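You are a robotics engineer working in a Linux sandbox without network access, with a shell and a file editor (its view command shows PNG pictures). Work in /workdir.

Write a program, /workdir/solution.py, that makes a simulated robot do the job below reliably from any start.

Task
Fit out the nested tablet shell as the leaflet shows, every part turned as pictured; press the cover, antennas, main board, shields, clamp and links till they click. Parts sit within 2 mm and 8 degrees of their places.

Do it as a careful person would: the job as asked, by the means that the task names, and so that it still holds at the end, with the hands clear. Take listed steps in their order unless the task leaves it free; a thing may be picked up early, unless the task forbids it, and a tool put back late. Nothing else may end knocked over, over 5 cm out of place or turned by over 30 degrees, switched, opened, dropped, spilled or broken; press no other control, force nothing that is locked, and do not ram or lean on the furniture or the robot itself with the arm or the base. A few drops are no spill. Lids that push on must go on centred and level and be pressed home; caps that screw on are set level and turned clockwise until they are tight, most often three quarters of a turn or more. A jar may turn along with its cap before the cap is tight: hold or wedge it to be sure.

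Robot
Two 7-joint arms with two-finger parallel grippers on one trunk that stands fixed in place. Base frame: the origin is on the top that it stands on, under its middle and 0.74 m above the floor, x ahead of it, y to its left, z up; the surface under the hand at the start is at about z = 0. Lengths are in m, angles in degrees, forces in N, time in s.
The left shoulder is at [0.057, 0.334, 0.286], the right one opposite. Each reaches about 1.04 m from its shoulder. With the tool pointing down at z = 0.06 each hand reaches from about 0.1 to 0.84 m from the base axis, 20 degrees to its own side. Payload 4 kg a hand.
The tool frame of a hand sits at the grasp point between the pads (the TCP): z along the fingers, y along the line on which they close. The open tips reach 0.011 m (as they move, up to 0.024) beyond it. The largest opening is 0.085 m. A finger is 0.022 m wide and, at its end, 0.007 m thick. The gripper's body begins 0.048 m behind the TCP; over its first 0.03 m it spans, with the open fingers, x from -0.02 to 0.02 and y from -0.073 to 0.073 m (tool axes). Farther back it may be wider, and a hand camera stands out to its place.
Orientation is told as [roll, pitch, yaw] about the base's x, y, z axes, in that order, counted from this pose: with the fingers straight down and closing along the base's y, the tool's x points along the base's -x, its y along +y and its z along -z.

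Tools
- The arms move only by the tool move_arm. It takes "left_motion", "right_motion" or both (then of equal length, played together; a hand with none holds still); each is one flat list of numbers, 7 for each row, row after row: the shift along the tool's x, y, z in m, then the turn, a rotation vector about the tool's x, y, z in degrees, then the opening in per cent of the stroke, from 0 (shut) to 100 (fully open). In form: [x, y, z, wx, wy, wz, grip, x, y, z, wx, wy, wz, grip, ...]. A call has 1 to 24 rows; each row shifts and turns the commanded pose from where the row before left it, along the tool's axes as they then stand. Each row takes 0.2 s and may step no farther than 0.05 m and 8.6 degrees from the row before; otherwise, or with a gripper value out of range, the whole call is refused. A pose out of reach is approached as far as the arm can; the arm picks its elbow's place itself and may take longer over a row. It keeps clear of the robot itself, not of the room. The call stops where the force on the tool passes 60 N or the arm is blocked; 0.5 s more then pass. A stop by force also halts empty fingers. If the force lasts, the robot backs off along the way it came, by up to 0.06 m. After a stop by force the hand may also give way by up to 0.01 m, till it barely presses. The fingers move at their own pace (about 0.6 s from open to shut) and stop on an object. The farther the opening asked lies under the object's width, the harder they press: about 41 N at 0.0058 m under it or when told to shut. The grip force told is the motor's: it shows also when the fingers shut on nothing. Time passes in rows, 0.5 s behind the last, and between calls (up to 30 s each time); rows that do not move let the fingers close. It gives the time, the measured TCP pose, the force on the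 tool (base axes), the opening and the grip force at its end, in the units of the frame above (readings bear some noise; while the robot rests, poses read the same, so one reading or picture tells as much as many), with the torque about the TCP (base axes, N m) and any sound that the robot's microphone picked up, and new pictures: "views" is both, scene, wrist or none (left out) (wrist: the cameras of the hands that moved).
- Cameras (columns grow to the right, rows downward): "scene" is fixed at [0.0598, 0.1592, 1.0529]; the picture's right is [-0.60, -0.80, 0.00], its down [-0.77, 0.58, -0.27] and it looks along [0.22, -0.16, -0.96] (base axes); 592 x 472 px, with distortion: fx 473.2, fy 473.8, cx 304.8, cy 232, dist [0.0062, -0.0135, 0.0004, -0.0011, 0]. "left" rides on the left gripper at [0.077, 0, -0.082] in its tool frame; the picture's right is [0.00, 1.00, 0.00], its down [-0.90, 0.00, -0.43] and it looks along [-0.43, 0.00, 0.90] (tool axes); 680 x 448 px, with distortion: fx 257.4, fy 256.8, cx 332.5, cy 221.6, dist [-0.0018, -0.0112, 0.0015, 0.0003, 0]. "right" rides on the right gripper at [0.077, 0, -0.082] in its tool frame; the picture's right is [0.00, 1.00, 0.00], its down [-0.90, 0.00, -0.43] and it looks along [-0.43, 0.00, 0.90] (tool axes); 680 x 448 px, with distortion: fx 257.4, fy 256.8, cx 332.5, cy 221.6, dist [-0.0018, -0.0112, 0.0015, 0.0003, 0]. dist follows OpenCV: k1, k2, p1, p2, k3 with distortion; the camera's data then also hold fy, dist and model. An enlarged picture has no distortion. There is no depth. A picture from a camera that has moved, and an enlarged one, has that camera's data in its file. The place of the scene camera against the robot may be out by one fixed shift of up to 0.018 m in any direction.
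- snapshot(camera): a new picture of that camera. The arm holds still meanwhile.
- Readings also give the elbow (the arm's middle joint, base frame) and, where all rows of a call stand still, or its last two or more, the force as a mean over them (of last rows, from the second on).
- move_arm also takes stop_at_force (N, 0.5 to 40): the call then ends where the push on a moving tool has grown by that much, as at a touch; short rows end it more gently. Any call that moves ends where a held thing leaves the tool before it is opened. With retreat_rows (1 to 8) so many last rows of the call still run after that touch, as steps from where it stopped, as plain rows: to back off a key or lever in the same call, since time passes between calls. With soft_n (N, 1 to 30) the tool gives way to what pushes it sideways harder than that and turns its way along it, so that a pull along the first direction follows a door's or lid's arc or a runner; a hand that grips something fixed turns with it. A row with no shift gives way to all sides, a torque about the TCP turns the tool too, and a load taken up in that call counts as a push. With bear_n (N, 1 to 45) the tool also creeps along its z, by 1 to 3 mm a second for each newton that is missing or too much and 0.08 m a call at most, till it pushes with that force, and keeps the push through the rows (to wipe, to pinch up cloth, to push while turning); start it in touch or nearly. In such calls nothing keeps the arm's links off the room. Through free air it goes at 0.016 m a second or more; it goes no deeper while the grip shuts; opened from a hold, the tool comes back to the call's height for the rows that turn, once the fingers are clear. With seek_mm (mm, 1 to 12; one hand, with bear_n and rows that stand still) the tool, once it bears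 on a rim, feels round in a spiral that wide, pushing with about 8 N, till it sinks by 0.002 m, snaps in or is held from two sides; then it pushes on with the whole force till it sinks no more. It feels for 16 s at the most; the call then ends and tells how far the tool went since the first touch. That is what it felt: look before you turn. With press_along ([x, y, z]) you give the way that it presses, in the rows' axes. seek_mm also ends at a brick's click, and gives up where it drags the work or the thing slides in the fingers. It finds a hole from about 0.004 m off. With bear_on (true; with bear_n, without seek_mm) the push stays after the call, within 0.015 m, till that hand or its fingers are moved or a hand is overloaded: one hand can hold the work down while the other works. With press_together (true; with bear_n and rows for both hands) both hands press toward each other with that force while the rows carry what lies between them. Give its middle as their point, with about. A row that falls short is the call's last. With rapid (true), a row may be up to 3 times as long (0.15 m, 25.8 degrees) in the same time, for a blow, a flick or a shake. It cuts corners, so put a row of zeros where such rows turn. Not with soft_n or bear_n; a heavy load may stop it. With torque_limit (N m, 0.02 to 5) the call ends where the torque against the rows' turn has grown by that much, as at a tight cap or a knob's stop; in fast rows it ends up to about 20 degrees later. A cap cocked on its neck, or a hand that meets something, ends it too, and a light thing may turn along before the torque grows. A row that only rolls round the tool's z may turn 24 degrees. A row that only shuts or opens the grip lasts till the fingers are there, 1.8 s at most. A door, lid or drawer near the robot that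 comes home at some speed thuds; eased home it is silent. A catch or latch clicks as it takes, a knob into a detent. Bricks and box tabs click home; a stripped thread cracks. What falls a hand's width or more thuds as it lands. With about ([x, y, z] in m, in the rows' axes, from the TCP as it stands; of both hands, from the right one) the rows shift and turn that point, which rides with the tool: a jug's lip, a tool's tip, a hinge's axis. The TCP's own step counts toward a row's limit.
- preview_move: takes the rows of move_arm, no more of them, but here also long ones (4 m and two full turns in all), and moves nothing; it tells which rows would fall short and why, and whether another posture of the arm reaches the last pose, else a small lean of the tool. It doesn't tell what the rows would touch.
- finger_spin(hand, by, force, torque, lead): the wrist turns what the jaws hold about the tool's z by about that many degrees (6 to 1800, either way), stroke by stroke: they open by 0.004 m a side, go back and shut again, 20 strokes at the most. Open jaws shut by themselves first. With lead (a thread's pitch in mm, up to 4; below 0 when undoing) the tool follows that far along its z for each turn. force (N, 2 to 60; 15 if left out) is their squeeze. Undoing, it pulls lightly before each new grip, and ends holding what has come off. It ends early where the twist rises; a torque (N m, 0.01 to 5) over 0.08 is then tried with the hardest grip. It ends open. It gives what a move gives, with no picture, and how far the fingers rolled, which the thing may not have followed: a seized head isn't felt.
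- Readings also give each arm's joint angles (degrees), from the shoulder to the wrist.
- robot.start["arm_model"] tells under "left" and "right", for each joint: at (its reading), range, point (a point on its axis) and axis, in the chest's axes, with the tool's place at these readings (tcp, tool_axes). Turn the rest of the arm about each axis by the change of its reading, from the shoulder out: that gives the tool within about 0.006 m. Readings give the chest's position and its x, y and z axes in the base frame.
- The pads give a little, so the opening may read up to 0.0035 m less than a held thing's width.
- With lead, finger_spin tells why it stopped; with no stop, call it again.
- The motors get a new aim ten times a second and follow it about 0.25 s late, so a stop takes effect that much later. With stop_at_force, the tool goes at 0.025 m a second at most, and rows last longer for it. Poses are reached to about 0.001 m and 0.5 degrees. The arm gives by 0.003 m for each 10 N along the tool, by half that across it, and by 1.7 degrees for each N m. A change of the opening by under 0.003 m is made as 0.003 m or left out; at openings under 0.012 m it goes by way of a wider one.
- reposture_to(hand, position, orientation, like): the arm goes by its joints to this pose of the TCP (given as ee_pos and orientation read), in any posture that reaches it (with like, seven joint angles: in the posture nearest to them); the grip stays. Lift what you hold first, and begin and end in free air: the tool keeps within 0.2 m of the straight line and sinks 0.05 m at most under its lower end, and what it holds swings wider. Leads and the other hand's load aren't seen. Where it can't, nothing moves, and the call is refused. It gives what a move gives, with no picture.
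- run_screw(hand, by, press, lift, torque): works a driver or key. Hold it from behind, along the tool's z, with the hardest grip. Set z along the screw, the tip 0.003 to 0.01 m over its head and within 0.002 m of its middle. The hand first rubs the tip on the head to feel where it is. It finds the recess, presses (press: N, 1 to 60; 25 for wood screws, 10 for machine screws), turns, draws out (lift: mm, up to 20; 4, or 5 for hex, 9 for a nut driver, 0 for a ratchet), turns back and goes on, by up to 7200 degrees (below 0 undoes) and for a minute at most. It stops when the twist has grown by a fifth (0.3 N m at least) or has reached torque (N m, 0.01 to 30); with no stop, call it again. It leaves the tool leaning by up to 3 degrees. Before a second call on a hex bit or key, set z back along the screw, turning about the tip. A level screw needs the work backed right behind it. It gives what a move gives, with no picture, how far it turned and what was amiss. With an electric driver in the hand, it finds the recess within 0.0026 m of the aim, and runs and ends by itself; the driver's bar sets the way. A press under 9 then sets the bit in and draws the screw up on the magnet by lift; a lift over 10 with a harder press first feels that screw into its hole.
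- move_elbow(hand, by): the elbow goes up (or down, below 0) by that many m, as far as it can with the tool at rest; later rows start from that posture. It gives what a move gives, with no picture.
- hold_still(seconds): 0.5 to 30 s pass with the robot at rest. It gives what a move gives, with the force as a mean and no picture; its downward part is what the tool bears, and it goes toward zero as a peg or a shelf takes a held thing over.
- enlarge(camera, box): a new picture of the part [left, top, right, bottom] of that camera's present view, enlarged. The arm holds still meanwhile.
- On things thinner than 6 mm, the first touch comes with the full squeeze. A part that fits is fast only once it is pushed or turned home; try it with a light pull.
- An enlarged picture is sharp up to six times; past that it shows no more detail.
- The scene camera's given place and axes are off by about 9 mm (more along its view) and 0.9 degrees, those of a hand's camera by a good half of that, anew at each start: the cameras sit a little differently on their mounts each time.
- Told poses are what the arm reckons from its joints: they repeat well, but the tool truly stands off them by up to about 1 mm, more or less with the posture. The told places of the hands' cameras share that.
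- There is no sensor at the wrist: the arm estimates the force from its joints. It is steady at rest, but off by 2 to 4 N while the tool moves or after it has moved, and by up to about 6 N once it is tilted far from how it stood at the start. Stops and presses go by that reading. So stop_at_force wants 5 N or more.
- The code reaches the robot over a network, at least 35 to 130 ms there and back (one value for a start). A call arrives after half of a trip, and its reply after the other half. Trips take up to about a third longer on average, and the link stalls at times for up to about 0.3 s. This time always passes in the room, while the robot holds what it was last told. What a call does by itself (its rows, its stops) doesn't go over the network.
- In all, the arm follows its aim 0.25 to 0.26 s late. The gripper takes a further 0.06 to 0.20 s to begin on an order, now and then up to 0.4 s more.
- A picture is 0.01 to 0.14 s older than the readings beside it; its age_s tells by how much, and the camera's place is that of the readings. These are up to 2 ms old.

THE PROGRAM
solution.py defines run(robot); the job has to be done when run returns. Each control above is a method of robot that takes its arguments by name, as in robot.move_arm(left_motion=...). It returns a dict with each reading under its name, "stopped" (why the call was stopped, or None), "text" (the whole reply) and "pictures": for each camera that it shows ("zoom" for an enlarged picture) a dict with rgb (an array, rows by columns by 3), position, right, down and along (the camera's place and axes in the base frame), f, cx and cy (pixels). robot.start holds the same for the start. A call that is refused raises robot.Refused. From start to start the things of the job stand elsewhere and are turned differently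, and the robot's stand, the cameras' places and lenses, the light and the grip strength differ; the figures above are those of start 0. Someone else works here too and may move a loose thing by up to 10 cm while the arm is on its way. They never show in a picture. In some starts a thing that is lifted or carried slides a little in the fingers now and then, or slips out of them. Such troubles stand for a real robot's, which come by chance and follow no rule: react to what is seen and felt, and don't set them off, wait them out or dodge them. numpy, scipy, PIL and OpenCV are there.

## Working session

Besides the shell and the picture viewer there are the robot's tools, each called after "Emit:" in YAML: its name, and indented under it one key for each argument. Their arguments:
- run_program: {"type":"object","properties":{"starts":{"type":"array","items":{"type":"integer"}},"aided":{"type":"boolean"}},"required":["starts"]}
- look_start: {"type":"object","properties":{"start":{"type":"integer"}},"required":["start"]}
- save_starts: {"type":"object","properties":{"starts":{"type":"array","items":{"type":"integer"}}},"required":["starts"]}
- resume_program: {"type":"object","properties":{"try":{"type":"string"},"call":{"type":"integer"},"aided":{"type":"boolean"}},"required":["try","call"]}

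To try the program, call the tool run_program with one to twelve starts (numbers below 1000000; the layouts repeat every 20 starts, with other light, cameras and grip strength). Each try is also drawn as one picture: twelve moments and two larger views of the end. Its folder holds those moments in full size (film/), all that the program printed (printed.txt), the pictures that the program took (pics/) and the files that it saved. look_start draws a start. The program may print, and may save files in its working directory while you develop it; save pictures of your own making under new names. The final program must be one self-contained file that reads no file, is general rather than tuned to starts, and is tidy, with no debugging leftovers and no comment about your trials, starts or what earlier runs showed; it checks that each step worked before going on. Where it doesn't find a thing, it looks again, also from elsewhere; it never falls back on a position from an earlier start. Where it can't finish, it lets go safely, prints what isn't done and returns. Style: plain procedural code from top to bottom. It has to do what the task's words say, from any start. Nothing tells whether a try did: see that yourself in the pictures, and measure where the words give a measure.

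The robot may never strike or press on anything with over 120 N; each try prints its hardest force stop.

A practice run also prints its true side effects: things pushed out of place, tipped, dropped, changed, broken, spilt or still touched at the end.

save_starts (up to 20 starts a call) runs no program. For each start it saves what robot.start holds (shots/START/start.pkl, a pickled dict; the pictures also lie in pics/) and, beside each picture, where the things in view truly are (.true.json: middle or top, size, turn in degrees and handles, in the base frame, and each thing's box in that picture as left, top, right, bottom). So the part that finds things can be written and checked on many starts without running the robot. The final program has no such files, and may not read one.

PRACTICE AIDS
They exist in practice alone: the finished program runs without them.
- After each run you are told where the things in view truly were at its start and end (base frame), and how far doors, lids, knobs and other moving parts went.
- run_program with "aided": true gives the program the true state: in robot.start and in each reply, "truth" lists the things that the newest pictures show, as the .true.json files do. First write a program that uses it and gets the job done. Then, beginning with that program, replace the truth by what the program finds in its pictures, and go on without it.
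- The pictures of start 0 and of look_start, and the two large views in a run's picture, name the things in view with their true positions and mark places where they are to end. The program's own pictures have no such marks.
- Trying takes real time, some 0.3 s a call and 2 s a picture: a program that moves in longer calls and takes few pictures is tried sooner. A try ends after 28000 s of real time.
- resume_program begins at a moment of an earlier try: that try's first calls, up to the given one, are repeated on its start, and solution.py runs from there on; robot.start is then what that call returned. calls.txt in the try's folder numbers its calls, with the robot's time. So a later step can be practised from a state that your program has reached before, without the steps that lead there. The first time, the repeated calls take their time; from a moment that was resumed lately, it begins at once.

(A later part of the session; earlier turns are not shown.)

```bash
cd /workdir && cat src/d_plan.py src/e_look.py
```

```text
# ---------------------------------------------------------------- the leaflet's steps

# A part's place in the shell's frame, the height of the brackets round it, the hand's yaw
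# against it (0 closes the fingers across the shell) and, if it clicks, where along it to press.
Seat = namedtuple("Seat", "kind x y level brackets closing press", defaults=[None])

SEATS = [
    Seat(CHARGING_BOARD, 102.5, 0, 0, 2.5, 0),
    Seat(COVER, 108.5, 0, 2.0, 0, 0, press=-2),
    Seat(SPEAKER, 90, 53, 0, 2.5, 90),
    Seat(SPEAKER, 90, -53, 0, 2.5, 90),
    Seat(MOTOR, 48, -62, 0, 2.5, 90),
    Seat(JACK, 48, 63, 0, 2.5, 90),
    Seat(KEYS, -16, 63, 0, 2.5, 90),
    Seat(FRONT_CAMERA, -96, -59, 0, 2.5, 90),
    Seat(REAR_CAMERA, -96, 59, 0, 2.5, 90),
    Seat(ANTENNA, -62, 59, 0, 2.5, 90, press=0),
    Seat(ANTENNA, -62, -59, 0, 2.5, 90, press=0),
    Seat(MAIN_BOARD, -73, 0, 1.5, 4.0, 90, press=0),
    Seat(LARGE_SHIELD, -76, 24, 2.7, 0, 0, press=0),
    Seat(SMALL_SHIELD, -76, -22, 2.7, 0, 0, press=0),
    Seat(CLAMP, -37, 0, 0.3, 2.5, 0, press=0),
    Seat(CELL, 19, 31, 0, 2.5, 0),
    Seat(CELL, 19, -31, 0, 2.5, 0),
    Seat(LINK, -38, 33, 3.0, 0, 0, press=-5),
    Seat(LINK, -38, -33, 3.0, 0, 0, press=-5),
]


def frame_of(seat):
    return level_frame(seat.x, seat.y, seat.level, 0)


# ---------------------------------------------------------------- planning, in the shell's frame

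# How a part is held: the hand's yaw against it and its lean, the fingertips' middle in the part's
# frame, the part's width there, and how far above its goal the fingers have to let it go.
Grip = namedtuple("Grip", "yaw lean tips width drop")
# One carry of a part by one hand.
Carry = namedtuple("Carry", "cost hand start goal grip")

TABLE_LEVEL, MAT_LEVEL, STAND_LEVEL, RIM_LEVEL = -FLOOR, 5 - FLOOR, 13 - FLOOR, 8.0
BENCH_HALF, NEST_HALF, INNER_HALF = np.array([(600, 300), (135, 90), (115.4, 70.4)])
RELIEF_PITCH = 0.5
FINGER_WIDTH, FINGER_THICKNESS, PLAY = 22.0, 7.0, 6.0
SAFE_BITE, DEEP_BITE = 3.4, 4.0
LEANS = (0, -10, 10, -15, 15, -20, 20, -25, 25, -30, -35)
RESTING_COST = 4.0


def shell_relief(fitted):
    """A map of how high the shell, and the parts already in it, stand over its floor."""
    points = plan_grid(*NEST_HALF, RELIEF_PITCH)
    relief = np.where(np.any(np.abs(points[..., :2]) > INNER_HALF, -1), RIM_LEVEL, 0.0)
    for boss in BOSSES:
        relief[np.linalg.norm(points[..., :2] - boss[:2], axis=-1) < 3] = boss[2]
    for seat in SEATS:
        local = points - [seat.x, seat.y, 0]
        beyond = np.abs(local[..., :2]) - np.array(seat.kind.size[:2]) / 2
        arm = 5.2 if min(seat.kind.size[:2]) >= 20 else 3.0
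        brackets = (beyond.min(-1) > -arm) & (np.abs(beyond.max(-1) - 1.1) < 0.8)
        relief = np.maximum(relief, seat.brackets * brackets)
        if seat in fitted:
            near = beyond.max(-1) < 0.1
            tops = np.array([mark.top for mark in seat.kind.marks] + [0])[topmost_marks(seat.kind, local[near] * 0.99)]
            relief[near] = np.maximum(relief[near], seat.level + tops)
    return relief


def relief_cells(points):
    return np.rint((np.clip(points[..., :2], -BENCH_HALF, BENCH_HALF) + BENCH_HALF) / RELIEF_PITCH).astype(np.int32)


def bench_relief(job, current):
    """The shell's map with the bench round it: the stands, and on them the parts whose turn has not come."""
    relief = np.pad(shell_relief(job.fitted), np.outer((BENCH_HALF - NEST_HALF)[::-1] / RELIEF_PITCH, [1, 1]).astype(int),
                    constant_values=TABLE_LEVEL)
    for seat, stand in job.stands.items():
        length, width, height = seat.kind.size
        if seat in job.fitted or seat is current:
            length, width, height = length - 5, width - 5, 0
        cv2.fillConvexPoly(relief, relief_cells(outward(stand, corners(length / 2, width / 2))), STAND_LEVEL + height)
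    return relief


def depth_in_ground(relief, kind, frame, points):
    """How deep points round a part lie in what is below them; the mats are known only by the part's lying on one."""
    places = outward(frame, points)
    cells = relief_cells(places)
    lowest = outward(frame, corners(kind.size[0] / 2, kind.size[1] / 2))[:, 2].min()
    return np.maximum(relief[cells[..., 1], cells[..., 0]], min(lowest, MAT_LEVEL)) - places[..., 2]


def best_grip(kind, start, goal, yaw, lean, relief):
    """Slides the fingers along the part to where they get the deepest hold that fits at both ends; with its cost."""
    body, axes = kind.marks[0], turn("z", yaw)
    length, width = abs([2 * body.half_x, 2 * body.half_y, 0] @ axes[:, 0]), abs(kind.size @ axes[:, 1])
    middle = axes[:, 0] * ([body.x, body.y, 0] @ axes[:, 0])
    needed = min(SAFE_BITE, body.top + 1.2)
    side = np.linspace(-0.5, 0.5, 41) * (2 if body.round else length - 1)
    shifts = np.arange(-round(length / 2 + 8), round(length / 2 + 8) + 0.1, 0.5)
    half = FINGER_WIDTH / 2 + 0.8
    rim = [(x, 0) for x in np.linspace(-half, half, 25)] + [(x, z) for x in (-half, half) for z in range(1, 12)]
    across = width / 2 + np.linspace(0.8, FINGER_THICKNESS + PLAY / 2 + 0.5, 11)
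    fingers = np.array([(x, y, z) for x, z in rim for y in (*across, *-across)]) @ turn("y", lean).T
    points = middle + (fingers + np.outer(shifts, [1, 0, 0])[:, None]) @ axes.T
    at_start, at_goal = (depth_in_ground(relief, kind, end, points).max(1) + 0.3 for end in (start, goal))
    along, sine, cosine = side - shifts[:, None], np.sin(np.radians(lean)), np.cos(np.radians(lean))
    outside = (np.abs(along) * cosine - FINGER_WIDTH / 2 + 1) / max(abs(sine), 0.01)
    underside = np.maximum(-along * sine / cosine, np.where(along * sine < 0, 100.0 * (outside > 0), outside))
    lowest = np.percentile(underside, min(100 * 5 / np.ptp(side), 50), axis=1)
    height = np.maximum(np.clip(at_goal, body.top - lowest - DEEP_BITE, body.top - lowest - needed), at_start)
    bite, drop = body.top - lowest - height, np.maximum(at_goal - height, 0)
    depths = np.clip(body.top - underside - height[:, None], 1e-6, 3)
    off_centre = np.abs(depths @ side / depths.sum(1))
    costs = (0.4 * (DEEP_BITE - bite) + 3 * np.maximum(needed - bite, 0) + 0.5 * drop + off_centre / 12
             + np.abs(shifts) / 100 + 100 * (bite < 0.5) + 100 * (drop > 4.8))
    best = costs.argmin()
    tips = middle + axes[:, 0] * shifts[best] + UP * height[best]
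    return costs[best], Grip(yaw, lean, tips, width, drop[best])


def gripping(hand, frame, grip):
    """The pose of the hand that holds a part at this frame of the base."""
    tips = compose(frame, tool_frame(Pose(grip.tips, grip.yaw, grip.lean)))
    return pose_of(tips._replace(origin=outward(tips, [0, 0, -tip_reach(hand, grip.width)])))


def strain(hand, frame, grip):
    """How awkward it is for a hand to hold a part at this frame; without end if it cannot."""
    pose = gripping(hand, compose(hand.shell, frame), grip)
    if not (within_reach(hand, pose) and abs(pose.roll) < 30 and min(LEANS) - 1 < pose.lean < max(LEANS) + 10):
        return np.inf
    return max(np.linalg.norm(wrist_from_shoulder(hand, pose)) - 620, 0) / 60 + abs(pose.roll) / 10


def carries(hands, kind, frame, goal, closings, relief):
    """The ways in which one hand can carry a part to a goal, cheapest first."""
    found = []
    starts = [compose(frame, level_frame(0, 0, 0, spin)) for spin in range(0, 360, kind.period or 30)]
    for hand in hands:
        for yaw in [closing + flip for closing in closings for flip in (0, 180)]:
            kept = 0
            for lean in LEANS:
                rough = Grip(yaw, lean, np.zeros(3), 20.0, 0.0)
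                if kept >= 3 or strain(hand, goal, rough) == np.inf:
                    continue
                ends = [unwound(hand, gripping(hand, compose(hand.shell, end), rough)).yaw for end in (*starts, goal)]
                swings = np.abs(np.array(ends[:-1]) - ends[-1]) / (30 if kind is CHARGING_BOARD else 200)
                swings += np.abs(np.array(ends[:-1]) - hand.pose.yaw) / 1000 + 0.4 * hand.parked
                efforts = swings + [strain(hand, start, rough) for start in starts]
                kept += efforts.min() < np.inf
                for number in np.argsort(efforts)[:1 if lean else 4]:
                    if efforts[number] < np.inf:
                        cost, grip = best_grip(kind, starts[number], goal, yaw, lean, relief)
                        cost += strain(hand, starts[number], grip) + strain(hand, goal, grip) + swings[number]
                        found.append(Carry(cost + abs(lean) / 8 + 2 * bool(lean and kind.skirt), hand, starts[number], goal, grip))
    return sorted((carry for carry in found if carry.cost < 50), key=lambda carry: carry.cost)


def resting_places(job, seat, frame, relief):
    """Where a part can be put down, to take it anew: its own stand, and where a battery bay bears all its quarters."""
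    kind = seat.kind
    if seat in job.stands and np.linalg.norm(job.stands[seat].origin - frame.origin) > 5:
        yield job.stands[seat]
    outline = plan_grid(kind.size[0] / 2 - 0.5, kind.size[1] / 2 - 0.5, 0.5)
    for bay in [seat for seat in SEATS if seat.kind is CELL and kind is not CHARGING_BOARD]:
        for yaw in range(0, kind.period or 1, 45):
            ground = depth_in_ground(relief, kind, level_frame(bay.x, bay.y, 0, yaw), outline)
            borne = outline[(ground > ground.max() - 0.1) & np.all(np.abs(outline[..., :2]) > 2, -1)]
            if len(np.unique(borne[:, :2] > 0, axis=0)) == 4:
                yield level_frame(bay.x, bay.y, ground.max(), yaw)


def bad_omen(carry, failed):
    """The added cost of a carry for being like one in which the fingers did not get hold of the part."""
    between = abs(wrap(yaw_of(carry.start) + carry.grip.yaw - yaw_of(failed.start) - failed.grip.yaw))
    same = between < 20 and carry.hand is failed.hand and carry.grip.lean == failed.grip.lean
    return 2.5 * (abs(wrap(between, 180)) < 20) + 2.0 * same


def plan(job, seat, frame):
    """First carries that bring a part toward its seat: straight there, or by way of a resting place."""
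    kind, hands, relief = seat.kind, job.hands, bench_relief(job, seat)
    options = carries(hands, kind, frame, frame_of(seat), [seat.closing], relief)
    if len(options) < 2 or options[0].cost > RESTING_COST or job.failed:
        closings = [0, 90] if max(kind.size) < 40 else [seat.closing]
        for place in resting_places(job, seat, frame, relief):
            onward = carries(hands, kind, place, frame_of(seat), [seat.closing], relief)
            if onward:
                options += [carry._replace(cost=carry.cost + onward[0].cost + RESTING_COST)
                            for carry in carries(hands, kind, frame, place, closings, relief)]
    return sorted(options, key=lambda carry: carry.cost + sum(bad_omen(carry, failed) for failed in job.failed))

# ---------------------------------------------------------------- looking for a part

LEAFLET_FOOT = 190.0
MAT_SQUARES = [(side * x, y) for side in (-1, 1) for x, y in ((225, -110), (400, -110), (400, 70), (225, 70))]
BENCH_SQUARES = np.array([(x, y) for x in range(-400, 401, 200) for y in (-110, 80)])
# The levels at which a loose part may lie, and the colour round it there.
GROUNDS = ((STAND_LEVEL, MAT), (MAT_LEVEL, MAT), (TABLE_LEVEL, TABLE), (3.0, SHELL_GREY))


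def overlook(hands, x, y, half, yaw):
    """A sharp picture, from as straight above as a hand gets, of a square of the bench; x, y and yaw are the shell's."""
    choices = [(hand, viewpoints(hand, outward(hand.shell, [x, y, 0]), yaw_of(hand.shell) + yaw, 1.9 * half, ahead=12))
               for hand in hands]
    choices = [(min(cost for cost, _ in options) + hand.parked, hand, options) for hand, options in choices if options]
    for _, hand, options in sorted(choices, key=lambda choice: choice[0]):
        try:
            take_turn(hand, hands)
            go_to_look(hand, options)
        except OutOfSight:
            continue
        square = [x, y, 0] + corners(half + 35, half + 35)
        return [(hand, close_view(hand, outward(hand.shell, square)), outward(hand.shell, [x, y, 0]), half)]
    return []


def survey(hands, squares, half, yaw):
    return [picture for x, y in squares for picture in overlook(hands, x, y, half, yaw)]


def candidates(kind, pictures, grounds):
    """The likeliest frames of a part in these pictures, in the shell's frame, with their scores."""
    spots = [(score, frame, hand, view) for hand, view, middle, half in pictures for level, colour in grounds
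             for score, frame in spot_parts(view, kind, middle + UP * (level - kind.skirt), half + 20, colour, 3)
             if score > 0.2 and inward(hand.shell, frame.origin)[1] < LEAFLET_FOOT]
    found = []
    for score, frame, hand, view in sorted(spots, key=lambda spot: -spot[0])[:12 * len(grounds)]:
        for guess in either_way(kind, frame):
            frame, support = fit_part(view, kind, guess, 2.0, 7.0)
            found.append((1.5 * score + 0.7 * support - 2 * colour_miss(view, kind, frame), relative(hand.shell, frame)))
    return found


def overlap(kind, frame, other_kind, other_frame):
    """Whether, seen from above, the middle of one of two parts lies in the other."""
    return any(np.all(np.abs(inward(levelled(outer), inner.origin)[:2]) < np.array(size[:2]) / 2 + 3)
               for size, outer, inner in ((kind.size, frame, other_frame), (other_kind.size, other_frame, frame)))


def find_stands(job):
    """Looks over both mats and notes where the part for each seat lies; big parts come first, as small ones show in them."""
    pictures = survey(job.hands, MAT_SQUARES, 100, 0)
    found = [(score + kind.size[0] * kind.size[1] / 4000, kind, frame) for kind in dict.fromkeys(seat.kind for seat in SEATS)
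             for score, frame in candidates(kind, pictures, GROUNDS[:1]) if score > 0.5]
    for _, kind, frame in sorted(found, key=lambda candidate: -candidate[0]):
        seats = [seat for seat in SEATS if seat.kind is kind and seat not in job.stands]
        if seats and not any(overlap(kind, frame, seat.kind, stand) for seat, stand in job.stands.items()):
            job.stands[seats[0]] = frame


def others_at(job, seat, frame):
    """The other parts, as seats with their frames, that are known to lie where this one is taken to be."""
    known = [(other, frame_of(other)) for other in job.fitted]
    known += [(other, stand) for other, stand in job.stands.items() if other not in job.fitted and other.kind is not seat.kind]
    return [(other, place) for other, place in known if overlap(seat.kind, frame, other.kind, place)]


def search(job, seat, last):
    """Where a part may be: close to where it was last, farther round that, and then anywhere on the bench."""
    rounds = [(BENCH_SQUARES, 100, 270), (BENCH_SQUARES + [60, -60], 100, 90), (BENCH_SQUARES - [60, -60], 100, 180)]
    if last is not None:
        rounds[:0] = [([last[:2]], 60, 0), (last[:2] + corners(70, 70)[:, :2], 70, 90)]
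    tried = [frame_of(other).origin for other in job.fitted if other.kind is seat.kind]
    for squares, half, yaw in rounds:
        found = candidates(seat.kind, survey(job.hands, squares, half, yaw), GROUNDS)
        found = [(score - 0.5 * bool(others_at(job, seat, frame)), frame) for score, frame in found]
        fresh = (frame for score, frame in sorted(found, key=lambda candidate: -candidate[0]) if score > 0.35
                 and all(np.linalg.norm((frame.origin - place)[:2]) > min(seat.kind.size[:2]) * 0.7 for place in tried))
        for frame in islice(fresh, 1 + min(len(squares), 3)):
            tried.append(frame.origin)
            yield frame


# ---------------------------------------------------------------- measuring a part

def view_of(hand, kind, frame, margin):
    outline = corners(kind.size[0] / 2 + margin, kind.size[1] / 2 + margin, kind.size[2])
    return close_view(hand, outward(frame, outline))


def triangulate(views, kind, frames):
    """Slides a part's frame in each of two pictures along its line of sight, to where the two come nearest."""
    tops = np.array([outward(frame, UP * kind.size[2]) for frame in frames])
    sights = tops - [view.camera.origin for view in views]
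    shares = np.linalg.lstsq(sights.T * [1, -1], tops[1] - tops[0], rcond=None)[0]
    return [frame._replace(origin=frame.origin + share * sight) for frame, share, sight in zip(frames, shares, sights)]


def fit_in_both(views, kind, guesses, shift, angle, tilt=4.0):
    """How well two pictures bear out the part, and its frame in space."""
    frames = triangulate(views, kind, [fit_part(view, kind, guess, shift, angle)[0] for view, guess in zip(views, guesses)])
    frame = frames[0]._replace(origin=(frames[0].origin + frames[1].origin) / 2)
    offsets = [np.clip(frame.origin - seen.origin, -0.8, 0.8) for seen in frames]
    views = [SimpleNamespace(**{**vars(view), "camera": view.camera._replace(origin=view.camera.origin + offset)})
             for view, offset in zip(views, offsets)]
    for _ in range(2):
        frame, support = settle_on_edges(views, kind, frame, (2, 2, 2, tilt, tilt, 3))
    return support - 2 * max(min(colour_miss(view, kind, frame) for view in views) - 0.25, 0), frame


def fit_afresh(views, kind, place):
    """Fits of a part that lies near this place at any height, turn and tilt."""
    spots = [max((spot_parts(view, kind, place, 16, colour, 1)[0] for colour in (MAT, TABLE, SHELL_GREY)),
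                 key=lambda spot: spot[0])[1] for view in views]
    top = np.mean([outward(frame, UP * kind.size[2]) for frame in triangulate(views, kind, spots)], axis=0)
    for tilt, count in ((0, 1), (12, 6), (26, 10), (40, 12)):
        for flat in either_way(kind, spots[0]):
            for direction in np.arange(count) * 360 / count:
                axes = small_turn(turn("z", direction) @ [tilt, 0, 0]) @ flat.axes
                yield fit_in_both(views, kind, [Frame(top - axes @ UP * kind.size[2], axes)] * 2, 2.0, 6.0 + tilt / 5)


def come_to_rest(views, kind, support, frame):
    """The frame without the tilt and height that are only the pictures' error."""
    flat = level_frame(*(outward(frame, UP * kind.size[2]) - UP * kind.size[2]), yaw_of(frame))
    flat_support, flat = fit_in_both(views, kind, [flat, flat], 2.0, 4.0, tilt=0.0)
    if flat_support < support - 0.12 or tilt_of(frame) > 12:
        return frame
    levels = FLOOR + np.array([STAND_LEVEL - kind.skirt, MAT_LEVEL, TABLE_LEVEL])
    level = levels[np.abs(levels - flat.origin[2]).argmin()]
    return at_level(levelled(flat), level if abs(level - flat.origin[2]) < 1.8 else flat.origin[2])


def examine(hand, kind, guess, yaw):
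    """Looks at a part closely from two sides; gives how well the pictures bear it out, and its frame in the base."""
    options = viewpoints(hand, guess.origin, yaw, CLEAR_HEIGHT + max(kind.size) / 2)
    go_to_look(hand, options)
    views = [view_of(hand, kind, guess, 16)]

    def parallax(pose):
        sights = guess.origin - [views[0].camera.origin, outward(tool_frame(pose), hand.mount.origin)]
        return np.linalg.norm(np.subtract(*(sights / sights[:, 2:])))

    go_to_look(hand, [(cost + abs(unwound(hand, pose).yaw - hand.pose.yaw) / 30, pose)
                      for cost, pose in options if parallax(pose) > 0.38])
    views.append(view_of(hand, kind, guess, 16))
    best = fit_in_both(views, kind, [guess, guess], 5.0, 9.0)
    for fit in fit_afresh(views, kind, guess.origin) if best[0] < 0.75 else ():
        best = max(best, fit, key=lambda fit: fit[0])
        if best[0] > 0.85:
            break
    if best[0] < 0.67:
        raise Missing(f"the {kind.name} is not there")
    return best[0], come_to_rest(views, kind, *best)


def confirm(hand, kind, frame):
    """Looks at the part once more from between the open fingers."""
    seen, support = fit_part(view_of(hand, kind, frame, 8), kind, frame, 2.5, 2.0)
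    if support < 0.4:
        raise Missing(f"the {kind.name} is no longer there")
    return seen._replace(origin=(seen.origin + frame.origin) / 2)


def sight_shell(hand):
    """The shell's frame as the camera finds it from here, which takes out the arm's error in this posture."""
    view = close_view(hand, outward(hand.shell, corners(125, 78)))
    numbers, rays = find_bosses(view, hand.shell, 3.0)

    def misses(change):
        found = boss_misses(view.camera, nudged(hand.shell, change), numbers, rays).ravel() / 0.06
        return np.concatenate([found, change / [1, 1, 0.4, 0.08, 0.08, 0.2]])

    if len(numbers) < 2:
        return hand.shell
    return nudged(hand.shell, least_squares(misses, np.zeros(6), loss="soft_l1", f_scale=2.0).x)
```

```bash
cd /workdir && cat src/f_handle.py src/g_run.py devlib.py
```

```text
# ---------------------------------------------------------------- taking, setting down and pressing

CARRY_LEVEL, RIBBON_CARRY_LEVEL = 34.0, 95.0
HARDEST_PRESS = 53.0


def holds(hand, grip):
    return hand.squeeze > 5 and grip.width - 3.6 < hand.gap < grip.width + 1.5


def carrying(hand, kind, frame, grip):
    """The pose that holds a part over this frame, just high enough to clear everything on the bench."""
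    level = RIBBON_CARRY_LEVEL if kind is CHARGING_BOARD else CARRY_LEVEL
    dip = frame.origin[2] - outward(frame, corners(kind.size[0] / 2, kind.size[1] / 2))[:, 2].min()
    return gripping(hand, at_level(frame, level + dip), grip)


def poised(hand, frame, grip, distance):
    return gripping(hand, nudged(frame, [0, 0, distance, 0, 0, 0]), grip)


def held_frame(hand, grip):
    return compose(hand.tool, relative(tool_frame(gripping(hand, ORIGIN, grip)), ORIGIN))


def take(hand, kind, frame, grip):
    """Grips a part and lifts it; gives the grip as it came out."""
    hand.opening = grip.width + PLAY
    travel(hand, poised(hand, frame, grip, 12), CLEAR_HEIGHT)
    frame = confirm(hand, kind, frame)
    go(hand, poised(hand, frame, grip, 7), step=4, across=0.6, upward=0.8)
    move(hand, poised(hand, frame, grip, -0.2), step=2)
    miss = (hand.tool.origin - gripping(hand, frame, grip).position) @ frame.axes @ turn("z", grip.yaw)
    if miss[2] > 2.2:
        raise Trouble(f"the fingers do not get down beside the {kind.name}")
    grip = grip._replace(tips=grip.tips + turn("z", grip.yaw) @ (miss * [1, 0, 1]))
    set_opening(hand, grip.width - 5)
    if not holds(hand, grip):
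        raise Trouble(f"the fingers did not close on the {kind.name}")
    go(hand, carrying(hand, kind, frame, grip), step=6)
    if tilt_of(frame) > 1:
        go(hand, carrying(hand, kind, levelled(frame), grip), step=6)
    return grip


def check_hold(hand, kind, grip):
    """The grip as the camera sees it. The fingers keep a part centred and square, but it may slide along them;
    one that seems to have come toward the camera may as well have sunk, which does no harm."""
    view = view_of(hand, kind, held_frame(hand, grip), 6)
    along = turn("z", grip.yaw)[:, 0]
    shifts = np.arange(-5, 5.1, 0.25)
    supports = [edge_support(view, kind, held_frame(hand, grip._replace(tips=grip.tips + along * shift))) for shift in shifts]
    best = np.argmax(supports - 0.1 * (np.abs(shifts) > 0.8))
    if not holds(hand, grip) or supports[best] < 0.25:
        raise Trouble(f"the {kind.name} has slipped in the fingers")
    return grip._replace(tips=grip.tips + along * (shifts[best] if shifts[best] < -1.6 else min(shifts[best] / 2, 0.5)))


def set_down(hand, kind, goal, grip):
    """Carries the held part to a frame of the shell, lowers it till it or the fingers touch, and lets go."""
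    frame = compose(hand.shell, goal)
    go(hand, carrying(hand, kind, frame, grip), step=18)
    go(hand, gripping(hand, at_level(frame, FLOOR + 12), grip), step=6)
    grip = check_hold(hand, kind, grip)
    frame = at_level(levelled(compose(sight_shell(hand), goal)), frame.origin[2] + grip.drop)
    pose = gripping(hand, frame, grip)
    for height in (3.5, 5.5, 5.5):
        go(hand, raised(pose, height), step=3, across=0.3, upward=0.8)
        move(hand, raised(pose, -1.5), step=1.2)
        miss = hand.tool.origin - pose.position
        if miss[2] < 0.7 or np.abs(miss[:2]).max() < 0.55:
            break
    move(hand, at_height(pose, hand.tool.origin[2]))
    set_opening(hand, grip.width + PLAY)
    go(hand, raised(pose, 22), step=6)


def let_go(hand):
    """Lowers whatever the fingers still hold onto what lies below, opens them and rises."""
    if hand.squeeze > 5 and hand.gap > 2:
        move(hand, at_height(hand.pose, tip_reach(hand, hand.gap)), step=3, stop_at_force=6)
        set_opening(hand, min(hand.gap + PLAY, STROKE))
    move(hand, at_height(hand.pose, max(hand.pose.position[2], CLEAR_HEIGHT)), step=8)


def bear_down(hand, touch, depths):
    """Pushes straight down, ever harder, till something clicks; gives how far over this pose the fingers stop."""
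    at_rest, slack = hand.force, np.zeros(3)
    for depth in depths:
        reply = move(hand, touch._replace(position=touch.position - UP * depth + slack), step=1.5)
        if hand.clicked or reply["stopped"] or np.linalg.norm(hand.force) > HARDEST_PRESS:
            break
        slack += (hand.force - at_rest) * [0.2, 0.2, 0]
    proud = hand.tool.origin[2] - touch.position[2]
    move(hand, raised(touch, 1), step=4)
    move(hand, raised(touch, 22), step=5)
    return proud


def press(hands, seat):
    """Presses on a part with shut fingers, till it clicks if it is to; tells whether it went home."""
    kind = seat.kind
    lengthwise = 0 if kind.size[0] >= kind.size[1] else 90
    spot = [seat.x + (seat.press or 0), np.clip(seat.y, -61, 61), seat.level + kind.size[2]]
    options = [(hand, Pose(outward(hand.shell, spot) + UP * tip_reach(hand, 0), yaw_of(hand.shell) + lengthwise + flip))
               for hand in hands for flip in (0, 180)]
    options.sort(key=lambda option: (option[0].parked, abs(unwound(*option).yaw - option[0].pose.yaw)))
    for hand, touch in options:
        if not within_reach(hand, touch):
            continue
        take_turn(hand, hands)
        if not can_follow(hand, [raised(touch, 20), touch]):
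            continue
        hand.opening = 0.0
        travel(hand, raised(touch, 12), CLEAR_HEIGHT)
        go(hand, raised(touch, 4), step=4, across=0.7, upward=0.5)
        if seat.press is None:
            return bear_down(hand, touch, [2.5]) < 1.0
        return bear_down(hand, touch, [4, 7, 10, 13, *range(16, 36, 2)]) < 0.4 or any(each.clicked for each in hands)
    raise Trouble(f"no hand gets over the {kind.name}")

# ---------------------------------------------------------------- the job

TRIES = 20


def misplacement(kind, frame, goal):
    """How far the worst corner of a part lies from where it belongs, seen from above."""
    error = relative(goal, frame)
    angle = wrap(yaw_of(error), kind.period) if kind.period else 0.0
    outline = corners(kind.size[0] / 2, kind.size[1] / 2)
    return np.abs(outward(level_frame(*error.origin[:2], 0, angle), outline) - outline).max()


def choose_carry(job, seat, place):
    """The cheapest carry that an arm can follow, if any; its hand has the bench to itself afterwards."""
    for carry in plan(job, seat, place)[:12]:
        hand = carry.hand
        take_turn(hand, job.hands)
        start, goal = (gripping(hand, compose(hand.shell, end), carry.grip) for end in (carry.start, carry.goal))
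        if can_follow(hand, [raised(start, 30), start, raised(start, 20), raised(goal, 20), goal]):
            return carry
    return None


def look_at(job, seat, place):
    """Examines a part, if it can with the hand that will take it; gives that hand and the part's frame in the shell."""
    kind = seat.kind
    lookers = [(hand, hand.pose.yaw) for hand in sorted(job.hands, key=lambda hand: hand.parked)]
    carry = misplacement(kind, place, frame_of(seat)) > 4 and choose_carry(job, seat, place)
    if carry:
        lookers.insert(0, (carry.hand, yaw_of(compose(carry.hand.shell, carry.start)) + carry.grip.yaw))
    for hand, yaw in lookers:
        try:
            take_turn(hand, job.hands)
            support, frame = examine(hand, kind, compose(hand.shell, place), yaw)
        except OutOfSight:
            continue
        place = relative(hand.shell, frame)
        if support < 0.85 and misplacement(kind, place, frame_of(seat)) > 4 and is_part_of_another(job, seat, place):
            raise Missing(f"what looks like the {kind.name} is something else")
        note_stand(job, seat, place)
        return hand, place
    raise Missing(f"no camera gets over the {kind.name}")


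def is_part_of_another(job, seat, place):
    """Whether a part at this place would be sunk into another one, or into the nest's rim."""
    tops = [frame.origin[2] + other.kind.size[2] for other, frame in others_at(job, seat, place)]
    if np.all(np.abs(place.origin[:2]) < NEST_HALF) and np.any(np.abs(place.origin[:2]) > INNER_HALF):
        tops.append(RIM_LEVEL)
    return outward(place, UP * seat.kind.size[2])[2] < max(tops, default=-np.inf) + 1.5


def note_stand(job, seat, place):
    """If the part lies on a stand, notes that; whatever else was taken to lie there lies elsewhere."""
    if (abs(place.origin[2] - STAND_LEVEL + seat.kind.skirt) > 0.01 or tilt_of(place) > 0.1
            or np.all(np.abs(place.origin[:2]) < NEST_HALF)):
        return
    former = job.stands.pop(seat, None)
    for other, stand in list(job.stands.items()):
        if other not in job.fitted and overlap(seat.kind, place, other.kind, stand):
            del job.stands[other]
            if other.kind is seat.kind and former:
                job.stands[other] = former
    job.stands[seat] = place


def carry_on(job, seat, looker, carry):
    """Carries a part that has just been examined; gives the frame at which it was let go."""
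    hand, start = carry.hand, compose(carry.hand.shell, carry.start)
    job.failed.append(carry)
    if hand is not looker:
        _, start = examine(hand, seat.kind, start, yaw_of(start) + carry.grip.yaw)
    grip = take(hand, seat.kind, start, carry.grip)
    job.failed.clear()
    set_down(hand, seat.kind, carry.goal, grip)
    return carry.goal


def in_seat(hand, seat, place):
    """Whether a part that the hand has just looked at lies in its seat."""
    if misplacement(seat.kind, place, frame_of(seat)) > 4:
        return False
    return misplacement(seat.kind, relative(sight_shell(hand), compose(hand.shell, place)), frame_of(seat)) < 1.6


def fit_one(job, seat):
    """Finds a part, carries it into its seat and presses it home, trying anew after each mishap."""
    kind, place, presses = seat.kind, job.stands.get(seat), 0
    places = search(job, seat, place and place.origin)
    job.failed.clear()
    for hand in job.hands:
        hand.clicked = False
    for _ in range(TRIES):
        try:
            place = place or next(places, None)
            if place is None:
                break
            hand, place = look_at(job, seat, place)
            seated = in_seat(hand, seat, place)
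            carry = None if seated and presses < 2 else choose_carry(job, seat, place)
            if carry:
                place, presses = carry_on(job, seat, hand, carry), 0
            elif seated:
                if press(job.hands, seat):
                    return
                presses += 1
            else:
                raise Missing(f"no hand can take the {kind.name} from there")
            places = search(job, seat, place.origin)
        except Missing as trouble:
            print(f"{trouble}; looking elsewhere")
            place = None
        except Trouble as trouble:
            print(f"{trouble}; trying again")
            hand = min(job.hands, key=lambda each: each.parked)
            place, places = None, search(job, seat, inward(hand.shell, hand.tool.origin))
            let_go(hand)
    raise Trouble(f"the {kind.name} could not be fitted")


def run(robot):
    hands = [make_hand(robot, name) for name in ("left", "right")]
    job = SimpleNamespace(hands=hands, stands={}, fitted=[], failed=[])
    try:
        find_shell(hands)
        find_stands(job)
        for seat in SEATS:
            fit_one(job, seat)
            job.fitted.append(seat)
        print("All parts are fitted.")
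    except (Trouble, robot.Refused) as trouble:
        print(f"Stopped: {trouble}. Not done:", ", ".join(seat.kind.name for seat in SEATS if seat not in job.fitted))
    for hand in sorted(hands, key=lambda each: each.parked):
        try:
            let_go(hand)
            park(hand)
        except (Trouble, robot.Refused) as trouble:
            print(f"The {hand.name} hand stays where it is: {trouble}")

import pickle,time,os,traceback,builtins
cv2.setNumThreads(1)
LOG=open('log.txt','w',buffering=1); JL=open('joints.txt','w',buffering=1)
def print(*a): builtins.print(*a,file=LOG)
np.set_printoptions(precision=2,suppress=True,linewidth=200)
KN={'kitted charging board':CHARGING_BOARD,'vibration motor':MOTOR,'headphone jack':JACK,'volume key block':KEYS,'rear camera':REAR_CAMERA,'front camera':FRONT_CAMERA,'battery cell':CELL,'speaker box':SPEAKER,'port cover':COVER,'ribbon clamp':CLAMP,'main board':MAIN_BOARD,'large shield':LARGE_SHIELD,'small shield':SMALL_SHIELD,'antenna':ANTENNA,'battery link':LINK}
def plain(o):
    if isinstance(o,Frame): return ('#F',tuple(o))
    if isinstance(o,Pose): return ('#P',tuple(o))
    if isinstance(o,SimpleNamespace): return ('#N',{k:plain(v) for k,v in vars(o).items() if k!='robot'})
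    return o
def unplain(o):
    if isinstance(o,tuple) and len(o)==2 and isinstance(o[0],str) and o[0][0]=='#':
        return Frame(*o[1]) if o[0]=='#F' else Pose(*o[1]) if o[0]=='#P' else SimpleNamespace(**{k:unplain(v) for k,v in o[1].items()})
    return o
CALLS=[0]; ROBOT=[None]; T0=time.time()
def save_job(job,name):
    pickle.dump(dict(calls=CALLS[0],hands=[plain(h) for h in job.hands],fitted=[SEATS.index(s) for s in job.fitted],
        stands={SEATS.index(s):tuple(f) for s,f in job.stands.items()}),open(name,'wb')); print('STATE',name,'after call',CALLS[0],'real %.0fs cpu %.0fs'%(time.time()-T0,time.process_time()))
def load_job(robot,name):
    d=pickle.load(open(name,'rb')); hands=[unplain(h) for h in d['hands']]; CALLS[0]=d['calls']
    for h in hands: h.robot=robot
    return SimpleNamespace(hands=hands,fitted=[SEATS[n] for n in d['fitted']],failed=[],stands={SEATS[n]:Frame(*f) for n,f in d.get('stands',{}).items()})
class Spy:
    def __init__(s,robot): s.r=robot; s.start=robot.start; s.Refused=robot.Refused; s.last=None; s.truth=None; ROBOT[0]=s; s.joints={}
    def __getattr__(s,n):
        f=getattr(s.r,n)
        def g(**k):
            CALLS[0]+=1
            try: r=f(**k)
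            except s.Refused as e: print('   ## REFUSED',CALLS[0],n,e); raise
            if n in('reposture_to','move_elbow'): print('   elbow',n,k['hand'],s.joints.get(k['hand']),'->',r[k['hand']+'_joint angles'],'t=%.0f'%r['time'],r['stopped'] or '')
            s.last=r
            s.joints.update({h:r[h+'_joint angles'] for h in ('left','right') if h+'_joint angles' in r})
            for h in ('left','right'):
                if n=='move_arm' and h+'_motion' in k: builtins.print(CALLS[0],h,*r[h+'_ee_pos'],*r[h+'_orientation'],*r[h+'_joint angles'],*r[h+'_elbow'],file=JL)
            if r.get('truth'): s.truth=r['truth']
            extra=[l for l in r['text'].split('\n') if not l.startswith(('left','right','time','chest','stops so far')) and l.strip()] if n in('move_arm','hold_still') else []
            if n=='preview_move' and 'fall short' in r['text']: extra=[r['text'][r['text'].find('(row'):][:70]]
            if extra or r.get('stopped'): print('   ##',CALLS[0],n,'t=%.0f'%r.get('time',0),extra)
            return r
        return g
def overlay(v,kind,F,col=(255,0,255)):
    im=v.image.copy()
    p,n,d=edges_of(kind); eye=inward(F,v.camera.origin)
    p=p-np.outer(d*(np.sum((eye-p)*n,-1)>0),UP)
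    for q in project(v,outward(F,p)): cv2.circle(im,(int(round(q[0]*8)),int(round(q[1]*8))),8,col,-1,cv2.LINE_AA,3)
    return im
NF=[0]; KEEP=[]
def record(tag,kind,views,F,**more):
    n=NF[0]; NF[0]+=1
    truth=[t for t in ROBOT[0].truth or [] if KN.get(t['name']) is kind]
    pickle.dump(dict(tag=tag,kind=kind.name,views=[plain(v) for v in views],F=tuple(F),truth=truth,**more),open('rec%03d.pkl'%n,'wb'))
    ims=[overlay(v,kind,F) for v in views]; ims=[cv2.resize(i,(i.shape[1]*400//i.shape[0],400)) for i in ims]
    cv2.imwrite('rec%03d.jpg'%n,np.hstack(ims)[...,::-1])
    return n,truth
_cv=close_view
def close_view(hand,points):
    KEEP.append(_cv(hand,points)); del KEEP[:-2]; return KEEP[-1]
_fib=fit_in_both; TRIED=[]
def fit_in_both(*a,**k):
    r=_fib(*a,**k)
    if not k: TRIED.append(r)
    return r
_ex=examine
def examine(hand,kind,guess,yaw):
    del TRIED[:]
    try: r=_ex(hand,kind,guess,yaw); return r
    finally:
        if TRIED:
            s,F=max(TRIED,key=lambda t:t[0]); n,truth=record('exam',kind,KEEP,F,guess=tuple(guess),shell=tuple(hand.shell)); P=relative(hand.shell,F)
            mid=outward(F,UP*kind.size[2]/2); t=min(truth,key=lambda t:np.linalg.norm(np.array(t['centre'])*1000-mid),default=None)
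            print('   exam#%d %s sup %.2f/%d'%(n,hand.name[0],s,len(TRIED)),P.origin[:2].round(1),'z %.1f yaw %.0f tilt %.1f'%(F.origin[2],yaw_of(P),tilt_of(F)),'moved %.1f'%np.linalg.norm((F.origin-guess.origin)[:2]),
                  *(['| true',(np.array(t['centre'])*1000-mid).round(1),'tilt',t['tilt']] if t else []))
_co=confirm
def confirm(hand,kind,frame):
    try: r=_co(hand,kind,frame); return r
    finally:
        F,s=fit_part(KEEP[-1],kind,frame,2.5,2.0); n,_=record('conf',kind,KEEP[-1:],F); print('   conf#%d sup %.2f'%(n,s),relative(frame,F).origin[:2])
_go=go
def go(hand,goal,step=35.0,**k):
    c=CALLS[0]; _go(hand,goal,step,**k)
    if k: print('   nudged %d'%(CALLS[0]-c),hand.tool.origin-goal.position,'F',hand.force)
_mv=move
def move(hand,goal,step=35.0,**o):
    r=_mv(hand,goal,step,**o)
    if step<=2: print('   push',hand.tool.origin-goal.position,'F',hand.force)
    return r
_so=set_opening
def set_opening(hand,o):
    r=_so(hand,o); print('   open %.1f gap %.1f sq %.1f'%(o,hand.gap,hand.squeeze),'F',hand.force,'t=%.1f'%r['time']); return r
_fb=find_bosses
def find_bosses(view,shell,search):
    r=_fb(view,shell,search)
    if search<10: BOS[:]=list(r[0])
    return r
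BOS=[]
_ss=sight_shell
def sight_shell(hand):
    S=_ss(hand); here=inward(hand.shell,hand.tool.origin)*[1,1,0]
    print('   shell',len(BOS),inward(hand.shell,outward(S,here))-here,'%.2f'%yaw_of(relative(hand.shell,S))); LASTSHELL[:]=[S]; return S
LASTSHELL=[]
_take=take
def take(hand,kind,frame,g):
    print('  carry',hand.name,'grip',g.yaw,g.lean,g.tips,'drop %.1f'%g.drop,'d %.0f'%np.linalg.norm(wrist_from_shoulder(hand,gripping(hand,frame,g))))
    return _take(hand,kind,frame,g)
DROPS={}; STEP=[0]
_sd=set_down
def set_down(hand,kind,goal,grip):
    if not any(np.allclose(goal.origin,frame_of(s).origin) and s.kind is kind for s in SEATS): print('  REST',goal.origin,'%.0f'%yaw_of(goal))
    if DROPS.get(STEP[0]):
        share=DROPS[STEP[0]].pop(0); end=unwound(hand,carrying(hand,kind,compose(hand.shell,goal),grip))
        frames=path(hand,hand.pose,end,18,7.5); k=int(share*len(frames)); tail=frames[max(k-8,0):k+3]
        if k>8: send(hand,frames[:k-8])
        rows=rows_along(hand.aim,tail,hand.opening); hand.opening=grip.width+3
        for n in range(min(k,8),len(tail)): rows[7*n+6]=100*hand.opening/STROKE
        take_reading(hand,hand.robot.move_arm(**{hand.name+'_motion':rows},views='none'))
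        hand.aim,hand.pose=hand.tool,unwound(hand,pose_of(hand.tool)); hand.squeeze=0
        raise Trouble('DEV DROP at %.2f'%share)
    return _sd(hand,kind,goal,grip)
_ch=check_hold
def check_hold(hand,kind,grip):
    F=held_frame(hand,grip)
    try: r=_ch(hand,kind,grip)
    finally: n,_=record('hold',kind,KEEP[-1:],held_frame(hand,grip),grip=tuple(grip))
    v=KEEP[-1]; al=turn('z',grip.yaw)[:,0]; s,d=max((edge_support(v,kind,held_frame(hand,grip._replace(tips=grip.tips+al*x))),x) for x in np.arange(-5,5.1,0.25))
    print('  SLID' if abs(d)>1.3 or s<0.45 else '   hold',n,d,'sup0 %.2f sup %.2f'%(edge_support(v,kind,held_frame(hand,grip)),s),'gap %.1f'%hand.gap); return r
_is=in_seat
def in_seat(hand,seat,place):
    del LASTSHELL[:]; r=_is(hand,seat,place); frame=compose(hand.shell,place)
    if LASTSHELL: e=relative(frame_of(seat),relative(LASTSHELL[0],frame)); print('  INSEAT' if r else '  OFFSEAT',e.origin,'%.1f'%yaw_of(e),'tilt %.1f'%tilt_of(e))
    return r
_pr=press
def press(hands,seat):
    r=_pr(hands,seat); print('  HOME' if r else '  NOT HOME'); return r
def show_truth(robot,kind,shell):
    for t in robot.truth or []:
        if KN.get(t['name']) is kind: print('   TRUTH',t['name'],inward(shell,np.array(t['centre'])*1000)[:2],t['yaw'],'tilt',t['tilt'],t['foot_top_z'])
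_fo=fit_one; UPTO=[19]
def fit_one(job,seat):
    n=SEATS.index(seat); save_job(job,'j%02d.pkl'%n); JOB[:]=[job]; STEP[0]=n
    if n>=UPTO[0]: raise Trouble('dev stop')
    print('=====',n,seat.kind.name)
    try: _fo(job,seat)
    except Trouble as e:
        if not GO_ON: raise
        print('  GAVE UP',e)
    finally: show_truth(ROBOT[0],seat.kind,job.hands[0].shell)
JOB=[]; GO_ON=False
_run=run
def dev_run(robot,state=None,upto=19,drop=0.0,tries=8,go_on=False,skip=()):
    global TRIES,GO_ON
    robot=Spy(robot); UPTO[0]=upto; TRIES=tries; GO_ON=go_on
    rng=np.random.default_rng(int(abs(sum(robot.start['left_ee_pos']))*1e4)+upto)
    for n in range(19):
        if rng.random()<drop and n not in skip: DROPS[n]=[rng.uniform(0.05,0.98)]
    try:
        if state:
            job=load_job(robot,'/workdir/runs/'+state)
            if not job.stands: find_stands(job)
            for seat in SEATS[len(job.fitted):]:
                try: fit_one(job,seat)
                except Trouble as e: print('Stopped',e); break
                job.fitted.append(seat)
        else: _run(robot)
        if JOB and len(JOB[0].fitted)==19:
            for h,v,_,_ in overlook(JOB[0].hands,0,0,125,0)[:1]: cv2.imwrite('end.jpg',close_view(h,outward(h.shell,corners(125,80))).image[...,::-1])
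        print('END real %.0fs'%(time.time()-T0))
    except Exception: print('CRASH',traceback.format_exc())
_ov=overlook; NO=[0]
def overlook(hands,x,y,half,yaw):
    r=_ov(hands,x,y,half,yaw)
    if r:
        pickle.dump(dict(pics=[(plain(h),plain(v),m,hf) for h,v,m,hf in r],truth=ROBOT[0].truth,step=STEP[0]),open('over%02d.pkl'%NO[0],'wb'))
        print('   over#%d'%NO[0],r[0][0].name,'at %.0f %.0f'%(x,y),'z %.0f'%r[0][0].pose.position[2]); NO[0]+=1
    return r
_ac=adjust_camera
def adjust_camera(hand,sightings):
    m=_ac(hand,sightings); print('   calib',hand.name,len(sightings),len(sightings[-1][1]),'yaw %.0f z %.0f miss %.3f'%(hand.pose.yaw,hand.pose.position[2],m),hand.shell.origin[:2],'%.2f'%yaw_of(hand.shell)); return m
_cf=can_follow
def can_follow(hand,poses):
    r=_cf(hand,poses)
    if not r and all(within_reach(hand,p) for p in poses):
        f=lambda p:'(%s yaw %.0f lean %.0f d %.0f az %.0f)'%(p.position.round(),unwound(hand,p).yaw,p.lean,np.linalg.norm(wrist_from_shoulder(hand,p)),bearing(hand,p))
        print('   CANNOT',hand.name,'J',ROBOT[0].joints.get(hand.name),'->',f(poses[0]),'..',f(poses[-1]))
    return r
```

```bash
cd /workdir && cat sh.sh lg.sh mk.sh; ./sh.sh 033_start84 5 30 200; echo; ./sh.sh 033_start84 6 80 200
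```

```text
#!/bin/bash
# sh.sh RUN_START STEP [maxlines]: log of one step
awk -v n=$2 '/^=====/{on=($2==n)} on' runs/$1*/log.txt | grep -v "stops so far: 1'\]\|^STATE\|TRUTH" | sed 's/; the commanded pose is now the measured one//; s/  */ /g' | cut -c1-${4:-150} | head -${3:-30}
#!/bin/bash
python3 lg.py "$@"
#!/bin/bash
# mk.sh "python args for dev_run"
cat src/*.py devlib.py > solution.py
printf '\ndef run(robot):\n    dev_run(robot,%s)\n' "$1" >> solution.py
python3 -c "import ast;ast.parse(open('solution.py').read())"
===== 5 headphone jack
 exam#20 l sup 0.94/1 [346.4 -37.2] z 12.5 yaw -89 tilt 2.2 moved 0.3 | true [ 0.4 -0.6 0.5] tilt 0
 carry left grip 270 0 [-0. -5. 2.6] drop 0.2 d 577
 conf#21 sup 0.98 [-0. 0.47]
 nudged 2 [-0.29 0.31 0.44] F [ 0.6 0.1 -1.5]
 push [-0.09 0.01 -0.36] F [ 0.3 0.2 -0.9]
 open 9.0 gap 14.1 sq 20.7 F [ 0.3 0.2 -0.7] t=485.4
 hold 22 0.5 sup0 0.68 sup 0.75 gap 14.1
 shell 5 [ 0.52 0.25 -0.04] 0.03
 nudged 12 [ 0.21 -0.33 -0.4 ] F [-0.7 0.6 -1.5]
 push [0.21 0.07 2.2 ] F [-0.5 0.4 2.8]
 open 20.0 gap 20.0 sq 0.0 F [ 0.6 -0.9 -2.2] t=509.7
 exam#23 l sup 0.96/1 [48. 62.8] z 13.0 yaw -0 tilt 2.5 moved 0.2 | true [ 0.4 -0. 0. ] tilt 0
 shell 8 [ 0.45 0.21 -0.08] -0.01
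 INSEAT [-0.24 -0.3 -0.4 ] 0.4 tilt 0.0
 nudged 1 [ 0.09 -0.15 0.1 ] F [ 0.4 1. -0.4]
 push [ 0.29 -0.15 1.7 ] F [0.6 1.4 5.6]
 HOME

===== 6 volume keys
 exam#24 l sup 0.97/1 [425.1 8.5] z 12.3 yaw 85 tilt 2.4 moved 0.6 | true [0.6 0.1 0.7] tilt 0
 carry left grip 90 0 [-0. -4.7 2.6] drop 0.2 d 674
 conf#25 sup 0.81 [0.12 0.11]
 nudged 2 [-0.51 -0.22 -0.33] F [ 1. 0.2 -2.4]
 push [ 0.09 0.48 -0.43] F [ 0.7 1. -1.3]
 open 19.0 gap 24.0 sq 19.3 F [ 0.9 0.8 -1. ] t=550.4
 SLID 26 1.5 sup0 0.29 sup 0.63 gap 24.0
 shell 6 [0.44 0.12 0.22] -0.03
 ## 444 move_arm t=567 ['stopped in row 1 (left hand): the held thing left the tool']
the left hand did not get through (stopped in row 1 (left hand): the held thing left the tool); trying again
 over#8 left at -16 60 z 114
 exam#27 l sup 0.94/1 [-16.9 62.2] z 20.8 yaw -1 tilt 8.3 moved 0.9 | true [ 0.7 -1. -7.8] tilt 0
 shell 6 [-0.6 0.5 -0.09] 0.06
 INSEAT [-0.19 -1.22 7.46] -0.7 tilt 8.3
 nudged 1 [-0.26 -0.05 -0.4 ] F [ 0.3 1.4 -1.7]
 push [0.44 0.05 1.6 ] F [ 1. -0.1 3.3]
 HOME
```

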